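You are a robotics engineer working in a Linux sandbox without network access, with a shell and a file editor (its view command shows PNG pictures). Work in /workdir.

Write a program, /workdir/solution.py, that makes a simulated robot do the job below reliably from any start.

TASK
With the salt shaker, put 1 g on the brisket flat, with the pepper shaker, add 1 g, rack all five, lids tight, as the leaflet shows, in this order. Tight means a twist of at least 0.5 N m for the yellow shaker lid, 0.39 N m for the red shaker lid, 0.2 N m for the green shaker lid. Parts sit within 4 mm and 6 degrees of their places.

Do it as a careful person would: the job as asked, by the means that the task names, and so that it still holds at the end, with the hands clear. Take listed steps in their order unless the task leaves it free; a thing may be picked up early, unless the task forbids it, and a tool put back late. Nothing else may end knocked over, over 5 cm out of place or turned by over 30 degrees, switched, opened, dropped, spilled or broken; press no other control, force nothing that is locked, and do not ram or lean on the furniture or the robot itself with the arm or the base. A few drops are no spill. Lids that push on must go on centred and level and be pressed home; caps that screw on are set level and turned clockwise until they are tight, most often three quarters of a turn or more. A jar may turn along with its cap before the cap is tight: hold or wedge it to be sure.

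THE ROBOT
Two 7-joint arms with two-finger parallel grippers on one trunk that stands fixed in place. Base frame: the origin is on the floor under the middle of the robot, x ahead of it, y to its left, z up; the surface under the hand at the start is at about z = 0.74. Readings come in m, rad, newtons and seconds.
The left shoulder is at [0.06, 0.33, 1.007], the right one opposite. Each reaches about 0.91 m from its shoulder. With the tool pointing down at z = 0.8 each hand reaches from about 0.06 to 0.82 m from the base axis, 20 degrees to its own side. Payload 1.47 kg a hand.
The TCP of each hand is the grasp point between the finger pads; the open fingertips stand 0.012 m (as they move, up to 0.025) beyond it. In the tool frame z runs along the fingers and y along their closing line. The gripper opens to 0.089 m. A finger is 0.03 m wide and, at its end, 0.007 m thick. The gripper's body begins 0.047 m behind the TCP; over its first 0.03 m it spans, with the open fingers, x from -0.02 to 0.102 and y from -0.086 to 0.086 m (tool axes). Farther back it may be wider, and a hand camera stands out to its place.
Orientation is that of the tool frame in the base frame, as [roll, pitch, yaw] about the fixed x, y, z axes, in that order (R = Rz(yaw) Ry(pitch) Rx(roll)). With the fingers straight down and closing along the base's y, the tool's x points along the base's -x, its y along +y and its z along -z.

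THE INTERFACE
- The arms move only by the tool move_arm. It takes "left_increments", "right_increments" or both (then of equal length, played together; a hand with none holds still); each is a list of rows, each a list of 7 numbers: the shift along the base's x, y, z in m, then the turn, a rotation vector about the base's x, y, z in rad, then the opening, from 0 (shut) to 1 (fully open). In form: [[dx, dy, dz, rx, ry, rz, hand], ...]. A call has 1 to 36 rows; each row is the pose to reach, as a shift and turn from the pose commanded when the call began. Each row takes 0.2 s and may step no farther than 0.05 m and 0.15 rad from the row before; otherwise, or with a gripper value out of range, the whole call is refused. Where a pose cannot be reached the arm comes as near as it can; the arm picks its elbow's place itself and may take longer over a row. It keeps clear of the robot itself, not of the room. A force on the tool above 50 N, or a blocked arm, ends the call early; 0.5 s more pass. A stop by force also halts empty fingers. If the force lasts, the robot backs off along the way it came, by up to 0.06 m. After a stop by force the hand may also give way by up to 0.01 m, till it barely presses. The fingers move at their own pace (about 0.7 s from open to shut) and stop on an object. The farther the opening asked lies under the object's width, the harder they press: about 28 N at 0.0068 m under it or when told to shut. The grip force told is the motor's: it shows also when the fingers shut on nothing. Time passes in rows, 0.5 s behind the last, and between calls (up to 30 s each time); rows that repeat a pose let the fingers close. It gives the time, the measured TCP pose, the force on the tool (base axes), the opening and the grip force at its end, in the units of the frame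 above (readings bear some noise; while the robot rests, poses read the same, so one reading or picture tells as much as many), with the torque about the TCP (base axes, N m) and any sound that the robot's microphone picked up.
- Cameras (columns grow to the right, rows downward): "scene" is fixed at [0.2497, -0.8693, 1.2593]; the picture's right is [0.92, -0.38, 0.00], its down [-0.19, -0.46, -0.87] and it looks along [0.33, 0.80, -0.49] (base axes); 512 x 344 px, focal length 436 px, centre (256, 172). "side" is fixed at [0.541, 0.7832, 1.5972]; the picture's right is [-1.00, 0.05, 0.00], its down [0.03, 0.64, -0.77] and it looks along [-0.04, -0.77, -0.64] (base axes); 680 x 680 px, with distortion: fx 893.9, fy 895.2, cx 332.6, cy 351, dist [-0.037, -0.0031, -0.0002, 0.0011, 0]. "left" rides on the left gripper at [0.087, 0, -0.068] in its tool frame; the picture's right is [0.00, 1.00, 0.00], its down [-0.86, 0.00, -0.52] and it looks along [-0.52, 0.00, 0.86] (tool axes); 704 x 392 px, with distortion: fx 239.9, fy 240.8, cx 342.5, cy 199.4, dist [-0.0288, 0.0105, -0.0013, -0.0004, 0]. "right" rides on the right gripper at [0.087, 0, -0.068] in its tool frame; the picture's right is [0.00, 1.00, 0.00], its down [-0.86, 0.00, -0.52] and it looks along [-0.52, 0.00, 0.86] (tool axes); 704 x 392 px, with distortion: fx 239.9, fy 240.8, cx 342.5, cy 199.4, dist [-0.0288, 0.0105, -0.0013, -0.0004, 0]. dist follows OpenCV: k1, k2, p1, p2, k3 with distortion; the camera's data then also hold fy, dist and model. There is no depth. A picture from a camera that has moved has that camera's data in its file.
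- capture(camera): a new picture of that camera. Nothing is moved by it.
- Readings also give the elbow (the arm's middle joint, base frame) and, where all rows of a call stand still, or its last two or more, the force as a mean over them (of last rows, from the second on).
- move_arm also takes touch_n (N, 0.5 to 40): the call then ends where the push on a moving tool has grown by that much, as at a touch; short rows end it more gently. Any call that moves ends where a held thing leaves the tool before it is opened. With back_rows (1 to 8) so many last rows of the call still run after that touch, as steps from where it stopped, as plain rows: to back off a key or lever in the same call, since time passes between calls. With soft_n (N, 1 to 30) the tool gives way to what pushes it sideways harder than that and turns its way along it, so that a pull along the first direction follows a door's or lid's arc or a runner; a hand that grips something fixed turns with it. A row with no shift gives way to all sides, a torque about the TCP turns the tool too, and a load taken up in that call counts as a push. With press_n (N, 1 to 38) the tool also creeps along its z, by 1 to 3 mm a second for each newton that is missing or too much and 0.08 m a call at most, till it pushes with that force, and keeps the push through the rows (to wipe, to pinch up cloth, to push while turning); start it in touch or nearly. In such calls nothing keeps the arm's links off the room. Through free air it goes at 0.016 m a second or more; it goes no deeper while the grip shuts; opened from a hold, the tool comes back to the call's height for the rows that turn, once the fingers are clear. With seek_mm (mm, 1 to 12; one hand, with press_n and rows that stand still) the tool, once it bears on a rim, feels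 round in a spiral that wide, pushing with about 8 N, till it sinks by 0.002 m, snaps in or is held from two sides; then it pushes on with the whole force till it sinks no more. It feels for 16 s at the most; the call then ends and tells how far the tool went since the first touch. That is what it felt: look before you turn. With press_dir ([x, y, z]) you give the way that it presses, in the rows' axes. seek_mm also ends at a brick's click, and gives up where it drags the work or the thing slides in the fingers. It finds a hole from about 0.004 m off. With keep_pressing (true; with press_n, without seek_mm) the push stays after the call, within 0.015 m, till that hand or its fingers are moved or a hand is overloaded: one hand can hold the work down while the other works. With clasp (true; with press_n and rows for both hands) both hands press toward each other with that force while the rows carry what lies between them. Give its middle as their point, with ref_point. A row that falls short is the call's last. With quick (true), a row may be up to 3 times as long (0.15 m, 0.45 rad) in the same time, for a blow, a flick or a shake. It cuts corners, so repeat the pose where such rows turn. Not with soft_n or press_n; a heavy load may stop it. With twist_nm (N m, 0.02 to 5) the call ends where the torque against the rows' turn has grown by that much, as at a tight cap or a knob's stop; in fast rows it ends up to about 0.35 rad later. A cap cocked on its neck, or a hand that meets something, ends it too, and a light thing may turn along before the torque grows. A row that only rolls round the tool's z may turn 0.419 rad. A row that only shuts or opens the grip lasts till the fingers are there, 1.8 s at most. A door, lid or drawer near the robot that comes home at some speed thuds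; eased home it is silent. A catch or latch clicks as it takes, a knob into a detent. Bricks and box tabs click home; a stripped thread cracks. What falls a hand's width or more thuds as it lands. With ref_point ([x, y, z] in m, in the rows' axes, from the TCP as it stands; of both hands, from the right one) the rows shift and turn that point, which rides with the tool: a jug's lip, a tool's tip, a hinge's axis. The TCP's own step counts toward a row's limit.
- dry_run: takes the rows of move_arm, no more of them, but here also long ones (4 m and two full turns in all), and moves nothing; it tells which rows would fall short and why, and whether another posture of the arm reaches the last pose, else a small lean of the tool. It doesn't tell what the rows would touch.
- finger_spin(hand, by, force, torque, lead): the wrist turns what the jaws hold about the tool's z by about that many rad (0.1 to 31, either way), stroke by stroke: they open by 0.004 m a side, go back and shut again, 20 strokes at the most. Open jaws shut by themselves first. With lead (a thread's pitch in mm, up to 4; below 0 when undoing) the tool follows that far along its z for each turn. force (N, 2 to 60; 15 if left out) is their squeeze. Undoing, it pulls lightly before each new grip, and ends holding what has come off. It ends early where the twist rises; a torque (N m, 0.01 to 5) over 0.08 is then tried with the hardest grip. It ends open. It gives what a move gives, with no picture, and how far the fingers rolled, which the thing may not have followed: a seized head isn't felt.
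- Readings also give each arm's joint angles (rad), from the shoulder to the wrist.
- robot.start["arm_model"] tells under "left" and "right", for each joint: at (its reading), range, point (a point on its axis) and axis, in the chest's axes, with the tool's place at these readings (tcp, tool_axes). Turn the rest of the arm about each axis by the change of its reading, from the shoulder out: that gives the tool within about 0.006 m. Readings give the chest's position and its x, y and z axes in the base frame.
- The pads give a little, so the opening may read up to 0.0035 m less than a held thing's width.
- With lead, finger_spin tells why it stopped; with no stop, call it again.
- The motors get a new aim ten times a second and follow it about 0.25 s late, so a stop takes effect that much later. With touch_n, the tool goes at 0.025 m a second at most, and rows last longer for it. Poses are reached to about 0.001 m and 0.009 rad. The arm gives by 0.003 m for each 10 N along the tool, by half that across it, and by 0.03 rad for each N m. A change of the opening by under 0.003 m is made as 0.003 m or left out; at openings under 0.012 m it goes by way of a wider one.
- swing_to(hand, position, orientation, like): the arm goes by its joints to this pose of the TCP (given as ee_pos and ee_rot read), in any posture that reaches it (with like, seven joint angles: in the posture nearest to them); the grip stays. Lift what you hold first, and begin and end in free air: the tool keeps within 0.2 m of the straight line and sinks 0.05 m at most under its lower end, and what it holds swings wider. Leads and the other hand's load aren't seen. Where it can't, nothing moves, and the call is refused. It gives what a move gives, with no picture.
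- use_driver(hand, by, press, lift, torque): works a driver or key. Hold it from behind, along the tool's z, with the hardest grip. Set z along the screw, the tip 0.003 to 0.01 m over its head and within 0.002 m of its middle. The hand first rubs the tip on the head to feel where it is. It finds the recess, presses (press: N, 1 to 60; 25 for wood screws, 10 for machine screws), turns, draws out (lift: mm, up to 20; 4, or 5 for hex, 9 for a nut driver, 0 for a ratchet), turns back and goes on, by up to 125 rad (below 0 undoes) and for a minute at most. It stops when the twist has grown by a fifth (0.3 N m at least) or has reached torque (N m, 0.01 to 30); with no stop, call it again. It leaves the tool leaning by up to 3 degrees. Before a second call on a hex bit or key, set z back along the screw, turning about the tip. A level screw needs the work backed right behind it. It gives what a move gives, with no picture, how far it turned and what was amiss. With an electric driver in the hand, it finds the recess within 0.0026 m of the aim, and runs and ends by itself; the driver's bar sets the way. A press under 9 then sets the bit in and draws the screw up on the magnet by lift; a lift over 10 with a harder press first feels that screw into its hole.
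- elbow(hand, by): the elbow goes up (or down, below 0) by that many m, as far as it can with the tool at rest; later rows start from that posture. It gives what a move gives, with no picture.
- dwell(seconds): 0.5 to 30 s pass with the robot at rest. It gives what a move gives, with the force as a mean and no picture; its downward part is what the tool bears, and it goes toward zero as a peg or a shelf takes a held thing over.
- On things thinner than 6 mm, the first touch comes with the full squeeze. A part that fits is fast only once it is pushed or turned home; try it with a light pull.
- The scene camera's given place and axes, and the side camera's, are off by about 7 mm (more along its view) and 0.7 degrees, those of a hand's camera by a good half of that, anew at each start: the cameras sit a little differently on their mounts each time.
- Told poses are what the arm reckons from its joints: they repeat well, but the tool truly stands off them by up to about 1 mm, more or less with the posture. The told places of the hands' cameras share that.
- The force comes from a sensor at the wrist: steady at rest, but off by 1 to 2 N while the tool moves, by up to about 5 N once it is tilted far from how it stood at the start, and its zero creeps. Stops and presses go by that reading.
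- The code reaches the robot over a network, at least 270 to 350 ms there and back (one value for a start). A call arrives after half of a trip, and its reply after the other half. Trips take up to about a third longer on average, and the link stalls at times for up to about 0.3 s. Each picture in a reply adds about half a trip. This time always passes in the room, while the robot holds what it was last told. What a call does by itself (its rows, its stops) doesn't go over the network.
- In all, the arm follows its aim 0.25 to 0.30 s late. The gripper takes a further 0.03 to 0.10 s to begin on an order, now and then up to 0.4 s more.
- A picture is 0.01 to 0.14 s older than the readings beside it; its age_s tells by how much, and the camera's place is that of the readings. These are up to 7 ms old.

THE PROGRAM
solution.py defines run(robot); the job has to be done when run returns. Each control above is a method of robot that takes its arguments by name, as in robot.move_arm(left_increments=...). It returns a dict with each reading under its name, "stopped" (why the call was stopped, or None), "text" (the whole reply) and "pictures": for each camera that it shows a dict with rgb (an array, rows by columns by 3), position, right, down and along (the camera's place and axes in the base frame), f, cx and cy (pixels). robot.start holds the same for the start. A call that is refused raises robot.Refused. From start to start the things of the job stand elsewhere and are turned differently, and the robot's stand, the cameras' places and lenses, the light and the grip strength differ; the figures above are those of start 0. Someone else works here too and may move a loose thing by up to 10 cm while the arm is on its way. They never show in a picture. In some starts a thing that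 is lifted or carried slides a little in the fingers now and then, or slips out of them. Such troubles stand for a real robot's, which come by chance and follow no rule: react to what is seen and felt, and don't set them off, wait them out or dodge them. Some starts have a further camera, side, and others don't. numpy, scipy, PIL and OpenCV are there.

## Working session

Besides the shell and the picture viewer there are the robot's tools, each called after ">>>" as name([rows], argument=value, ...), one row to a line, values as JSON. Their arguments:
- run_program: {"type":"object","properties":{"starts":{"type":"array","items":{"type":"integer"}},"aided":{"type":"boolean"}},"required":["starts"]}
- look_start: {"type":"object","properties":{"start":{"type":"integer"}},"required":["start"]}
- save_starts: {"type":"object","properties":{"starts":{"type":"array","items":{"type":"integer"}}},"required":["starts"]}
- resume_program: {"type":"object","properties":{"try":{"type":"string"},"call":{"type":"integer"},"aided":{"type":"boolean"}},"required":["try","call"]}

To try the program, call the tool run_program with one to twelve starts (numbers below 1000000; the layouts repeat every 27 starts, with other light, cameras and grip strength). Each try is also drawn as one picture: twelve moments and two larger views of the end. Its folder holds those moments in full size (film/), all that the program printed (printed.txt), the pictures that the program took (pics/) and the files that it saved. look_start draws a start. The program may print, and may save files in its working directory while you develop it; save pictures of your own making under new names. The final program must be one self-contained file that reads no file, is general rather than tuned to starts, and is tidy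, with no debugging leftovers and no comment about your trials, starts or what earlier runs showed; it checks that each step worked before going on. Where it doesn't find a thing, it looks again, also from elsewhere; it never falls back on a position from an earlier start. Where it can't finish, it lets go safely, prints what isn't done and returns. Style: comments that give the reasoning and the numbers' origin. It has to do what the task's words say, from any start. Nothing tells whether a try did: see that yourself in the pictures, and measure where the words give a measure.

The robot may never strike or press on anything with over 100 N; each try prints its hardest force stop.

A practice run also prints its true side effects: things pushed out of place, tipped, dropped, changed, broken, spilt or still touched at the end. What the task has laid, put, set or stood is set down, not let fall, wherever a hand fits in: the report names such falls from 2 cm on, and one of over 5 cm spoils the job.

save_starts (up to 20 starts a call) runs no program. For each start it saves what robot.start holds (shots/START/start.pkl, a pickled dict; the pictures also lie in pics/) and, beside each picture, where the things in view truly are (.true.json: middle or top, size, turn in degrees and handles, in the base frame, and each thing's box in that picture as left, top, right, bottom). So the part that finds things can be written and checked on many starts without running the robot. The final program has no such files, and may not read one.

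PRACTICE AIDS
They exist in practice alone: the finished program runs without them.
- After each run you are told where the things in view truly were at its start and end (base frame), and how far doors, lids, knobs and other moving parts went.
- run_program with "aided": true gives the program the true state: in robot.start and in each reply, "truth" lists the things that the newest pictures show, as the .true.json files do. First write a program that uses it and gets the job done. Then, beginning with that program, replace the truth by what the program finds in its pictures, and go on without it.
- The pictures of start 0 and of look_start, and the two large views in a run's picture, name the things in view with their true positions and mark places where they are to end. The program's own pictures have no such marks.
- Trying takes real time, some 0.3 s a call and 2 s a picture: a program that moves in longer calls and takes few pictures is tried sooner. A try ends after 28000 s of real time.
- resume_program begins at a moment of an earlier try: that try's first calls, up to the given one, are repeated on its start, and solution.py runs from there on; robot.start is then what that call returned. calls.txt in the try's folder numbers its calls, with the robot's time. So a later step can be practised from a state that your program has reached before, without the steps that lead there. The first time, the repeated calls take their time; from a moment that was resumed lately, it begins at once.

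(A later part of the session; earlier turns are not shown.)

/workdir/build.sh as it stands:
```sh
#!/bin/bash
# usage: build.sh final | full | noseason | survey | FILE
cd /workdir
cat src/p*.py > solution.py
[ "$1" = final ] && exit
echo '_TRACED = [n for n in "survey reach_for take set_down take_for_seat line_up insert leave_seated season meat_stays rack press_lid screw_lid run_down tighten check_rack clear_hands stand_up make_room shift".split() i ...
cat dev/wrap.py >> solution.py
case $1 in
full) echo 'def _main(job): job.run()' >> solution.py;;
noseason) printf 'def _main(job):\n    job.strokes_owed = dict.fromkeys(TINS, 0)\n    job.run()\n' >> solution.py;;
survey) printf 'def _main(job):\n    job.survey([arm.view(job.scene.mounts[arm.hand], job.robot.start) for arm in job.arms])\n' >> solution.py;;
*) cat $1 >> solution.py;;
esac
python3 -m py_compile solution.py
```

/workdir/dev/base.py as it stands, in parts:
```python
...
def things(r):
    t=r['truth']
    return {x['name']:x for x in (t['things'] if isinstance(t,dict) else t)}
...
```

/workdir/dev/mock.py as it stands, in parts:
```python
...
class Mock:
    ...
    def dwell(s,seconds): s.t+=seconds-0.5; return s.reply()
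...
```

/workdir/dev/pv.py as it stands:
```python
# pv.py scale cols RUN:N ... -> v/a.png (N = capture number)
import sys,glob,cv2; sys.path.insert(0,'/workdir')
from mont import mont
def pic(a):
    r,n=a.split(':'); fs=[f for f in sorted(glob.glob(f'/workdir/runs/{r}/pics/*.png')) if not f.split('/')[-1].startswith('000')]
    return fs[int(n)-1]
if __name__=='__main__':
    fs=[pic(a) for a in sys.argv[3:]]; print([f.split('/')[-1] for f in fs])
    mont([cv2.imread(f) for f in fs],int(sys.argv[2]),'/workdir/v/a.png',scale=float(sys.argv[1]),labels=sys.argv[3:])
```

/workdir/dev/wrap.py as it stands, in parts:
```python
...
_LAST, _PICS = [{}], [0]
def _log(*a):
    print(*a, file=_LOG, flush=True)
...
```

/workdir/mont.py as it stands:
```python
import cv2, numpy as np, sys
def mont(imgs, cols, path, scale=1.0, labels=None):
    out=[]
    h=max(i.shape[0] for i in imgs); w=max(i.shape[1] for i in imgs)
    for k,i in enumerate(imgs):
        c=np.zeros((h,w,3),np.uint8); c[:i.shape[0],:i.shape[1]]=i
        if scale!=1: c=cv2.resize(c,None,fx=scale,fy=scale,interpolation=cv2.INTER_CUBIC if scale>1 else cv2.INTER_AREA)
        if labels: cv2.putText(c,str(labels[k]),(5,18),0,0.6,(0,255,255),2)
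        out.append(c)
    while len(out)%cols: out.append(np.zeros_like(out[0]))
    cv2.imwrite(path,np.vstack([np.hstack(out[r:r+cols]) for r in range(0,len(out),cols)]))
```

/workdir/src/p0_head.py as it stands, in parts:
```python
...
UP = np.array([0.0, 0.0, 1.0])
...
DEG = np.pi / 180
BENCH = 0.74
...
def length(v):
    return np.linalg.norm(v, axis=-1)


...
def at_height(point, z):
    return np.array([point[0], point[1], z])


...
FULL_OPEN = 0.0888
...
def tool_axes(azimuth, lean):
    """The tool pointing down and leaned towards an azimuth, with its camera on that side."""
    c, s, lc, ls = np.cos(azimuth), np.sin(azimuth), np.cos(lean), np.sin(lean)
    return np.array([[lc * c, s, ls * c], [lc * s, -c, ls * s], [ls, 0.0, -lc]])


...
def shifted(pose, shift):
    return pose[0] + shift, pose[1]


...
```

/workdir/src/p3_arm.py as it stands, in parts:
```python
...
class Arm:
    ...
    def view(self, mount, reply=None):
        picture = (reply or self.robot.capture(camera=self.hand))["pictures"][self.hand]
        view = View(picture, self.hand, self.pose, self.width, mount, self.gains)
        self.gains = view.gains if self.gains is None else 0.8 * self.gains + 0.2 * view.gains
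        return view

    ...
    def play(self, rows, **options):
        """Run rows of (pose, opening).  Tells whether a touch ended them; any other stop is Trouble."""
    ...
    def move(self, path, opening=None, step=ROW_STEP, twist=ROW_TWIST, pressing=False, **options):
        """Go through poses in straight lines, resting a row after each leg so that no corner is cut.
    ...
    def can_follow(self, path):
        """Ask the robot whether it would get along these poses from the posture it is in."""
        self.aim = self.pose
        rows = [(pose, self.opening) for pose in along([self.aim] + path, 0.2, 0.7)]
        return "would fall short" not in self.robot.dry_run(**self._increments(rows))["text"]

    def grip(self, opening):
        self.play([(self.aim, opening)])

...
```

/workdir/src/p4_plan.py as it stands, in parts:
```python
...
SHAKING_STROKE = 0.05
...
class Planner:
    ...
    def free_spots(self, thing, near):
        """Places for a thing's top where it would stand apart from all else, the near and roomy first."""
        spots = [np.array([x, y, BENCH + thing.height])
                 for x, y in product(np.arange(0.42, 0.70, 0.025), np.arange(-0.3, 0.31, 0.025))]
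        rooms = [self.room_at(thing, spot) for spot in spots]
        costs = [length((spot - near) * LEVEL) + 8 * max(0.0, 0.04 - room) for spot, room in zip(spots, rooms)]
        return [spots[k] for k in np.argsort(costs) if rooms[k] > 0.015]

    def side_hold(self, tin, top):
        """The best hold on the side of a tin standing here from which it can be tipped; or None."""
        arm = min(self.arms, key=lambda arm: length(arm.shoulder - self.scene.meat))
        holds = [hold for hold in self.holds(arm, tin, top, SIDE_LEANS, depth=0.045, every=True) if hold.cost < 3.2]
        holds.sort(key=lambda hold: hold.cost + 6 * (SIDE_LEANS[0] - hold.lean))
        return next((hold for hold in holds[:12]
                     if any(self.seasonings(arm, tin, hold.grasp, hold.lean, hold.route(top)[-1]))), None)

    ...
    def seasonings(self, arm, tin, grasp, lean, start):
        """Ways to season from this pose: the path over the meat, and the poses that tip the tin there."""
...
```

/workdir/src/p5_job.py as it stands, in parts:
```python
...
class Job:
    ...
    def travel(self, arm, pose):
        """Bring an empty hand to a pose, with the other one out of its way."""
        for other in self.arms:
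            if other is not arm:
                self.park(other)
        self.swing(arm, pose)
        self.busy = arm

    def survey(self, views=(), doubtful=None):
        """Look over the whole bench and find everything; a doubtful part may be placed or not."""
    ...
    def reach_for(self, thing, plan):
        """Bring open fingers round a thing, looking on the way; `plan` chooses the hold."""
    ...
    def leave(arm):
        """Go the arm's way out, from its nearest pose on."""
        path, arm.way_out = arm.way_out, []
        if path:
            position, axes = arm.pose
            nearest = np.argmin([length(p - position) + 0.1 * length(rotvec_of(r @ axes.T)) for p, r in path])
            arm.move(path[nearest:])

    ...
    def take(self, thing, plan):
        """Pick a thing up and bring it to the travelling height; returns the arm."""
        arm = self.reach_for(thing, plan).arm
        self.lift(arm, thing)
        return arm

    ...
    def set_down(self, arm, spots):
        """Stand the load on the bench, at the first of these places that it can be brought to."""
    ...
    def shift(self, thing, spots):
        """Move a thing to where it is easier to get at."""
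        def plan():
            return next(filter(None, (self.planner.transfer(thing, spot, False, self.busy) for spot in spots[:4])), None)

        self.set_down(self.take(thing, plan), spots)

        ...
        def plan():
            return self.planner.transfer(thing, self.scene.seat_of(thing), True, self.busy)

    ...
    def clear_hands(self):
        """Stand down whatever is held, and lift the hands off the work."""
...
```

```bash
cd /workdir; cat > dev/m_dose3.py <<'E'
_WHICH = {(0.728, -0.114): 'white', (0.69, -0.114): 'black', (0.69, -0.164): 'black', (0.677, -0.083): 'white'}
def _main(job):
    job.survey([arm.view(job.scene.mounts[arm.hand], job.robot.start) for arm in job.arms])
    sc, pl, robot = job.scene, job.planner, job.robot
    colour = _WHICH.get(min(_WHICH, key=lambda k: length(np.array(k) - sc.caddy[:2])))
    tin = sc.things["shaker", colour]; arm = job.arms[1]
    _log("DOSE colour", colour)
    spot = np.array([0.41, -0.44, BENCH])
    def closeups():
        for dy in (-0.04, 0.04):
            axes = tool_axes(0.0, 31 * DEG)
            pose = (spot + (-0.02, dy, 0.15) - axes @ np.array([0.087, 0, -0.068]), axes)
            if dy < 0:
                job.travel(arm, shifted(pose, 0.18 * UP))
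            arm.move([pose], FULL_OPEN); arm.move([pose]); arm.view(sc.mounts[arm.hand]); _log("DOSE closeup", _PICS[0])
        arm.move([shifted(pose, 0.18 * UP)])
    def shake(groups):
        if not pl.side_hold(tin, tin.top):
            job.shift(tin, [s for s in pl.free_spots(tin, tin.top)[:30] if pl.side_hold(tin, s)])
        job.take(tin, lambda: pl.side_hold(tin, tin.top)); place = tin.stood
        meat, sc.meat = sc.meat, spot
        plans = pl.seasonings(arm, tin, arm.grasp, arm.lean, arm.pose)
        path, poses = next((plan for plan in plans if arm.can_follow(plan[0] + plan[1][::3])), (None, None))
        sc.meat = meat
        arm.move(path); arm.way_out = poses[::-1]
        arm.play([(pose, 0.0) for pose in poses + poses[-1:]])
        for dy, count in groups:
            at = shifted(poses[-1], (0, dy, 0))
            arm.move([at], 0.0, step=0.02)
            arm.play(([(shifted(at, SHAKING_STROKE * UP), 0.0)] * 2 + [(at, 0.0)] * 2) * count, quick=True)
        arm.move([poses[-1]], 0.0, step=0.02)
        job.leave(arm); job.set_down(arm, [place] + pl.free_spots(tin, place))
    closeups()
    shake([(-0.06, 5), (0.05, 5)])
    closeups()
E
./build.sh dev/m_dose3.py
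```

```text
(no output)
```

>>> run_program(starts=[113,124,125,126], aided=true)

```text
start 113: the program ran to its end; ended at 157 s after 73 calls; force stops 0; side effects: se salt is still touched; picture: runs/028_start113/film.png
truly, at the start (base frame, m): salt shaker middle [0.586, -0.112, 0.787], turned -36.0 degrees; brisket flat middle [0.661, -0.391, 0.761]; pepper shaker middle [0.49, -0.039, 0.787], turned -128.0 degrees; spice caddy middle [0.728, -0.114, 0.757], turned -98.0 degrees; garlic shaker middle [0.495, 0.121, 0.79], turned -98.0 degrees; paprika shaker middle [0.486, -0.125, 0.79], turned -33.0 degrees; thyme shaker middle [0.686, 0.28, 0.79], turned -20.0 degrees; white shaker lid middle [0.58, 0.075, 0.748], turned -90.0 degrees; black shaker lid middle [0.63, 0.16, 0.748], turned -90.0 degrees; yellow shaker lid middle [0.738, 0.057, 0.748], turned -108.0 degrees; red shaker lid middle [0.716, 0.156, 0.748], turned -91.0 degrees; green shaker lid middle [0.82, 0.122, 0.748], turned -86.0 degrees; skewer crown middle [0.665, 0.38, 0.757], turned -90.0 degrees; small sheet pan middle [0.669, -0.389, 0.749], turned -91.0 degrees
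truly, at the end (base frame, m): salt shaker middle [0.468, -0.249, 0.958], turned -47.0 degrees; brisket flat middle [0.661, -0.391, 0.761]; pepper shaker middle [0.49, -0.039, 0.787], turned -128.0 degrees; spice caddy middle [0.728, -0.114, 0.757], turned -98.0 degrees; garlic shaker middle [0.495, 0.121, 0.79], turned -98.0 degrees; paprika shaker middle [0.486, -0.125, 0.79], turned -33.0 degrees; thyme shaker middle [0.686, 0.28, 0.79], turned -20.0 degrees; white shaker lid middle [0.58, 0.075, 0.748], turned -90.0 degrees; black shaker lid middle [0.63, 0.16, 0.748], turned -90.0 degrees; yellow shaker lid middle [0.738, 0.057, 0.748], turned -108.0 degrees; red shaker lid middle [0.716, 0.156, 0.748], turned -91.0 degrees; green shaker lid middle [0.82, 0.122, 0.748], turned -86.0 degrees; small sheet pan middle [0.669, -0.389, 0.749], turned -91.0 degrees; skewer pan middle [0.663, 0.58, 0.752], turned -90.0 degrees
CRASH start, end in zip([self.aim] + path, path):
                          ~~~~~~~~~~~^~~~~~
TypeError: can only concatenate list (not "NoneType") to list

start 124: the program ran to its end; ended at 118 s after 57 calls; force stops 0; side effects: se pepper is still touched; picture: runs/028_start124/film.png
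truly, at the start (base frame, m): salt shaker middle [0.412, -0.064, 0.787], turned 3.0 degrees; brisket flat middle [0.661, -0.404, 0.761]; pepper shaker middle [0.466, -0.318, 0.787], turned -159.0 degrees; spice caddy middle [0.69, -0.114, 0.757], turned -108.0 degrees; garlic shaker middle [0.566, 0.234, 0.79], turned -104.0 degrees; paprika shaker middle [0.532, -0.169, 0.79], turned 176.0 degrees; thyme shaker middle [0.876, 0.157, 0.79], turned 151.0 degrees; white shaker lid middle [0.534, 0.011, 0.748], turned -114.0 degrees; black shaker lid middle [0.546, 0.1, 0.748], turned -83.0 degrees; yellow shaker lid middle [0.687, 0.075, 0.748], turned -116.0 degrees; red shaker lid middle [0.667, 0.167, 0.748], turned -82.0 degrees; green shaker lid middle [0.804, 0.073, 0.748], turned -81.0 degrees; skewer pan middle [0.663, 0.58, 0.752], turned -90.0 degrees; zucchini slice middle [0.648, 0.73, 0.76], turned 7.0 degrees; skewer crown middle [0.665, 0.38, 0.757], turned -90.0 degrees; white prep board middle [0.685, 0.805, 0.744], turned -90.0 degrees
truly, at the end (base frame, m): salt shaker middle [0.412, -0.064, 0.787], turned 3.0 degrees; brisket flat middle [0.661, -0.404, 0.761]; pepper shaker middle [0.465, -0.319, 0.96], turned -160.0 degrees; spice caddy middle [0.69, -0.114, 0.757], turned -108.0 degrees; garlic shaker middle [0.566, 0.234, 0.79], turned -104.0 degrees; paprika shaker middle [0.532, -0.169, 0.79], turned 176.0 degrees; thyme shaker middle [0.876, 0.157, 0.79], turned 151.0 degrees; white shaker lid middle [0.534, 0.011, 0.748], turned -114.0 degrees; black shaker lid middle [0.546, 0.1, 0.748], turned -83.0 degrees; yellow shaker lid middle [0.687, 0.075, 0.748], turned -116.0 degrees; red shaker lid middle [0.667, 0.167, 0.748], turned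 -82.0 degrees; green shaker lid middle [0.804, 0.073, 0.748], turned -81.0 degrees; small sheet pan middle [0.669, -0.402, 0.749], turned -85.0 degrees; charcoal basket middle [0.482, -0.655, 0.77], turned 0.0 degrees; skewer pan middle [0.663, 0.58, 0.752], turned -90.0 degrees
CRASH start, end in zip([self.aim] + path, path):
                          ~~~~~~~~~~~^~~~~~
TypeError: can only concatenate list (not "NoneType") to list

start 125: the program ran to its end; ended at 174 s after 83 calls; force stops 0; side effects: none; picture: runs/028_start125/film.png
truly, at the start (base frame, m): salt shaker middle [0.546, -0.113, 0.787], turned -54.0 degrees; brisket flat middle [0.624, -0.424, 0.761]; pepper shaker middle [0.356, -0.155, 0.787], turned 124.0 degrees; spice caddy middle [0.69, -0.164, 0.757], turned -85.0 degrees; garlic shaker middle [0.442, -0.018, 0.79], turned -162.0 degrees; paprika shaker middle [0.678, 0.017, 0.79], turned 11.0 degrees; thyme shaker middle [0.652, 0.199, 0.79], turned 91.0 degrees; white shaker lid middle [0.522, -0.013, 0.748], turned -73.0 degrees; black shaker lid middle [0.582, 0.113, 0.748], turned -105.0 degrees; yellow shaker lid middle [0.77, 0.111, 0.748], turned -95.0 degrees; red shaker lid middle [0.674, 0.126, 0.748], turned -96.0 degrees; green shaker lid middle [0.77, 0.028, 0.748], turned -90.0 degrees; skewer crown middle [0.615, 0.33, 0.757], turned -90.0 degrees; steel skewer middle [0.715, 0.256, 0.818], turned -90.0 degrees; steel skewer middle [0.715, 0.318, 0.818], turned -90.0 degrees; small sheet pan middle [0.631, -0.422, 0.749], turned -90.0 degrees
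truly, at the end (base frame, m): salt shaker middle [0.546, -0.113, 0.787], turned -54.0 degrees; brisket flat middle [0.624, -0.424, 0.761]; pepper shaker middle [0.356, -0.154, 0.787], turned 128.0 degrees; spice caddy middle [0.69, -0.164, 0.757], turned -85.0 degrees; garlic shaker middle [0.442, -0.018, 0.79], turned -162.0 degrees; paprika shaker middle [0.678, 0.017, 0.79], turned 11.0 degrees; thyme shaker middle [0.652, 0.199, 0.79], turned 91.0 degrees; white shaker lid middle [0.522, -0.013, 0.748], turned -73.0 degrees; black shaker lid middle [0.582, 0.113, 0.748], turned -105.0 degrees; yellow shaker lid middle [0.77, 0.111, 0.748], turned -95.0 degrees; red shaker lid middle [0.674, 0.126, 0.748], turned -96.0 degrees; green shaker lid middle [0.77, 0.028, 0.748], turned -90.0 degrees; small sheet pan middle [0.631, -0.422, 0.749], turned -90.0 degrees; charcoal basket middle [0.432, -0.705, 0.77], turned 0.0 degrees; skewer pan middle [0.613, 0.53, 0.752], turned -90.0 degrees

start 126: the program ran to its end; ended at 113 s after 59 calls; force stops 0; side effects: se salt is still touched; picture: runs/028_start126/film.png
truly, at the start (base frame, m): salt shaker middle [0.479, -0.113, 0.787], turned 6.0 degrees; brisket flat middle [0.632, -0.335, 0.761]; pepper shaker middle [0.499, 0.069, 0.787], turned -123.0 degrees; spice caddy middle [0.677, -0.083, 0.757], turned -86.0 degrees; garlic shaker middle [0.647, 0.311, 0.79], turned 144.0 degrees; paprika shaker middle [0.413, 0.172, 0.79], turned 159.0 degrees; thyme shaker middle [0.387, 0.023, 0.79], turned 124.0 degrees; white shaker lid middle [0.618, 0.115, 0.748], turned -99.0 degrees; black shaker lid middle [0.532, 0.243, 0.748], turned -83.0 degrees; yellow shaker lid middle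 [0.737, 0.259, 0.748], turned -72.0 degrees; red shaker lid middle [0.646, 0.197, 0.748], turned -97.0 degrees; green shaker lid middle [0.753, 0.132, 0.748], turned -99.0 degrees; small sheet pan middle [0.64, -0.334, 0.749], turned -92.0 degrees; skewer crown middle [0.615, 0.43, 0.757], turned -90.0 degrees; steel skewer middle [0.715, 0.356, 0.818], turned -90.0 degrees
truly, at the end (base frame, m): salt shaker middle [0.479, -0.114, 0.96], turned 6.0 degrees; brisket flat middle [0.632, -0.335, 0.761]; pepper shaker middle [0.499, 0.069, 0.787], turned -123.0 degrees; spice caddy middle [0.677, -0.083, 0.757], turned -86.0 degrees; garlic shaker middle [0.647, 0.311, 0.79], turned 144.0 degrees; paprika shaker middle [0.413, 0.172, 0.79], turned 159.0 degrees; thyme shaker middle [0.387, 0.023, 0.79], turned 124.0 degrees; white shaker lid middle [0.618, 0.115, 0.748], turned -99.0 degrees; black shaker lid middle [0.532, 0.243, 0.748], turned -83.0 degrees; yellow shaker lid middle [0.737, 0.259, 0.748], turned -72.0 degrees; red shaker lid middle [0.646, 0.197, 0.748], turned -97.0 degrees; green shaker lid middle [0.753, 0.132, 0.748], turned -99.0 degrees; small sheet pan middle [0.64, -0.334, 0.749], turned -92.0 degrees; skewer crown middle [0.615, 0.43, 0.757], turned -90.0 degrees; skewer pan middle [0.613, 0.63, 0.752], turned -90.0 degrees; leaflet middle [0.898, -0.096, 0.873], turned -90.0 degrees
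CRASH start, end in zip([self.aim] + path, path):
                          ~~~~~~~~~~~^~~~~~
TypeError: can only concatenate list (not "NoneType") to list
```

```bash
cd /workdir; grep "DOSE" runs/028_start125/log.txt | tr '\n' ';'; python3 dev/pv.py 1 2 028_start125:13 028_start125:19 028_start125:14 028_start125:20
```

```text
DOSE colour black;DOSE closeup 13;DOSE closeup 14;DOSE closeup 19;DOSE closeup 20;['055_right.png', '100_right.png', '059_right.png', '103_right.png']
```

View /workdir/v/a.png

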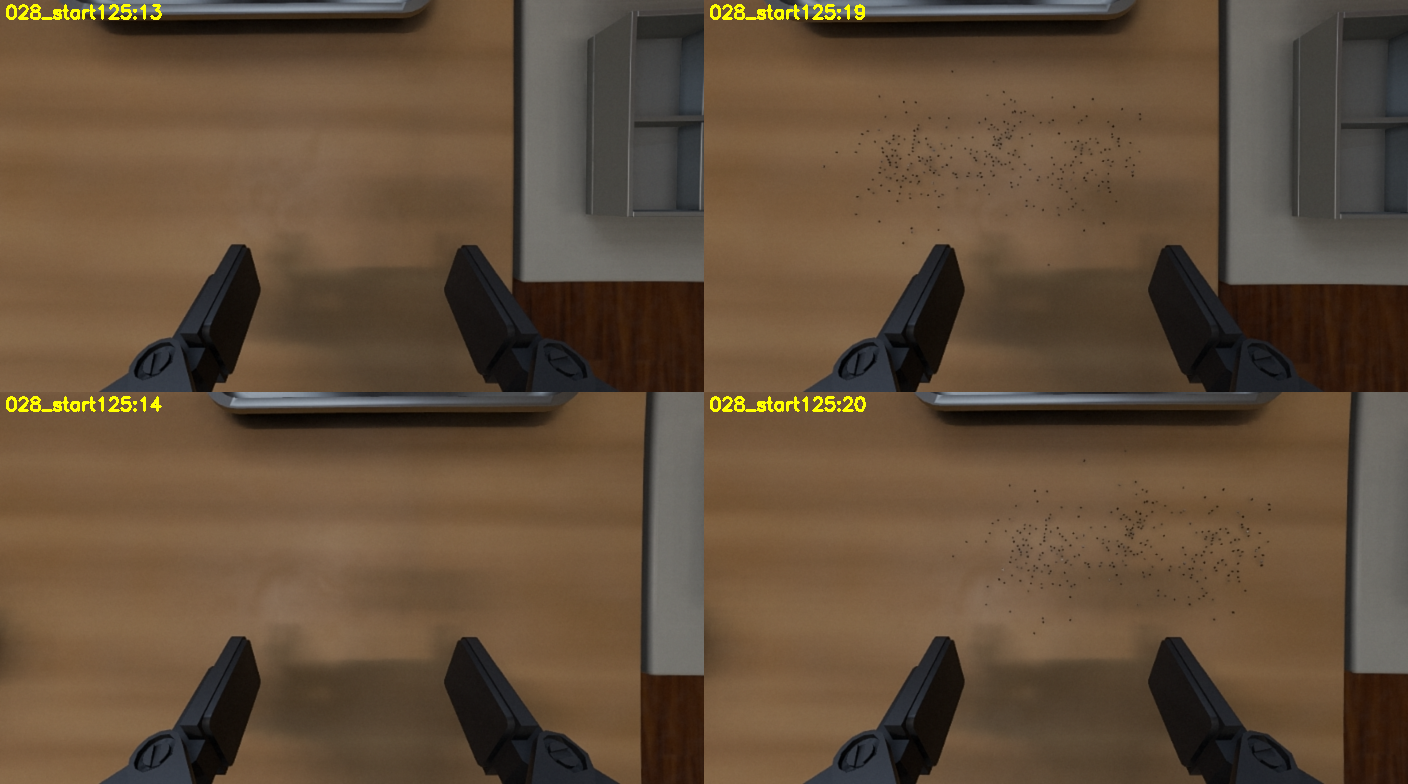

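```bash
cd /workdir; cat > dev/m_dose4.py <<'E'
def _main(job):
    job.survey([arm.view(job.scene.mounts[arm.hand], job.robot.start) for arm in job.arms])
    sc, pl, robot = job.scene, job.planner, job.robot
    T0 = _time.time()
    colour = "black" if length(sc.caddy[:2] - (0.69, -0.164)) < 0.006 and length(sc.meat[:2] - (0.624, -0.424)) < 0.03 else "white"
    tin = sc.things["shaker", colour]; arm = job.arms[1]
    _log("DOSE colour", colour)
    spot = np.array([0.41, -0.44, BENCH]) if colour == "black" else sc.meat
    def retry(f, *a):
        for k in range(3):
            try:
                return f(*a)
            except Trouble as e:
                _log("DOSE trouble", e); job.clear_hands(); job.survey()
    def ready():
        if not pl.side_hold(tin, tin.top):
            job.shift(tin, [s for s in pl.free_spots(tin, tin.top)[:30] if pl.side_hold(tin, s)])
    def weigh(n):
        ready()
        hold = job.reach_for(tin, lambda: pl.side_hold(tin, tin.top))
        low = arm.aim; out = []
        def mean():
            return robot.dwell(seconds=1.5)[arm.hand + "_mean force"][2]
        for k in range(n):
            arm.play([(low, 0.06), (low, 0.0)] + [(shifted(low, 0.0025 * UP), 0.0)] * 4)
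            f1 = mean()
            arm.grip(0.06)
            out.append(mean() - f1)
        _log("DOSE weights", np.round(out, 3).tolist(), "mean", round(np.mean(out), 4), "se", round(np.std(out) / np.sqrt(n - 1), 4), "wall", int(_time.time() - T0))
        job.leave(arm)
    def closeups():
        axes = tool_axes(0.0, 31 * DEG)
        for k, d in enumerate([(-0.02, -0.045, 0.135), (-0.02, 0.055, 0.135)] if colour == "black" else [(-0.065, 0, 0.135), (0.02, 0, 0.135)]):
            pose = (spot + d - axes @ np.array([0.087, 0, -0.068]), axes)
            if not k:
                job.travel(arm, (at_height(pose[0], 0.97), axes))
            arm.move([pose], FULL_OPEN); arm.move([pose]); arm.view(sc.mounts[arm.hand]); _log("DOSE closeup", _PICS[0])
        arm.move([(at_height(pose[0], 0.97), axes)])
    def shake(groups, wait=0):
        ready()
        job.take(tin, lambda: pl.side_hold(tin, tin.top)); place = tin.stood
        meat, sc.meat = sc.meat, spot
        try:
            plans = pl.seasonings(arm, tin, arm.grasp, arm.lean, arm.pose)
            path, poses = next((plan for plan in plans if arm.can_follow(plan[0] + plan[1][::3])), (None, None))
        finally:
            sc.meat = meat
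        arm.move(path); arm.way_out = poses[::-1]
        arm.play([(pose, 0.0) for pose in poses + poses[-1:]])
        if wait:
            robot.dwell(seconds=wait)
        for dx, dy, count in groups:
            at = shifted(poses[-1], (dx, dy, 0))
            if dx or dy:
                arm.move([at], 0.0, step=0.02)
            arm.play(([(shifted(at, SHAKING_STROKE * UP), 0.0)] * 2 + [(at, 0.0)] * 2) * count, quick=True)
        if groups and (dx or dy):
            arm.move([poses[-1]], 0.0, step=0.02)
        _log("DOSE shaken", len(groups), wait, "wall", int(_time.time() - T0))
        job.leave(arm); job.set_down(arm, [place] + pl.free_spots(tin, place))
    retry(weigh, 24)
    closeups()
    retry(shake, []); closeups()
    retry(shake, [], 12.0); closeups()
    retry(shake, [(0, 0, 4)]); closeups()
    if colour == "white":
        retry(shake, [(dx, dy, 4) for dy, dxs in ((-0.008, (-0.06, -0.035, -0.01, 0.015, 0.04, 0.06)), (0.028, (0.06, 0.04, 0.015, -0.01, -0.035, -0.06))) for dx in dxs])
    else:
        retry(shake, [(dx, dy, 6) for dx, dys in ((-0.02, (-0.07, -0.035, 0.03, 0.065, 0.1)), (0.025, (0.1, 0.065, 0.03, -0.035, -0.07))) for dy in dys])
    closeups()
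    retry(weigh, 24)
E
./build.sh dev/m_dose4.py
```

```text
(no output)
```

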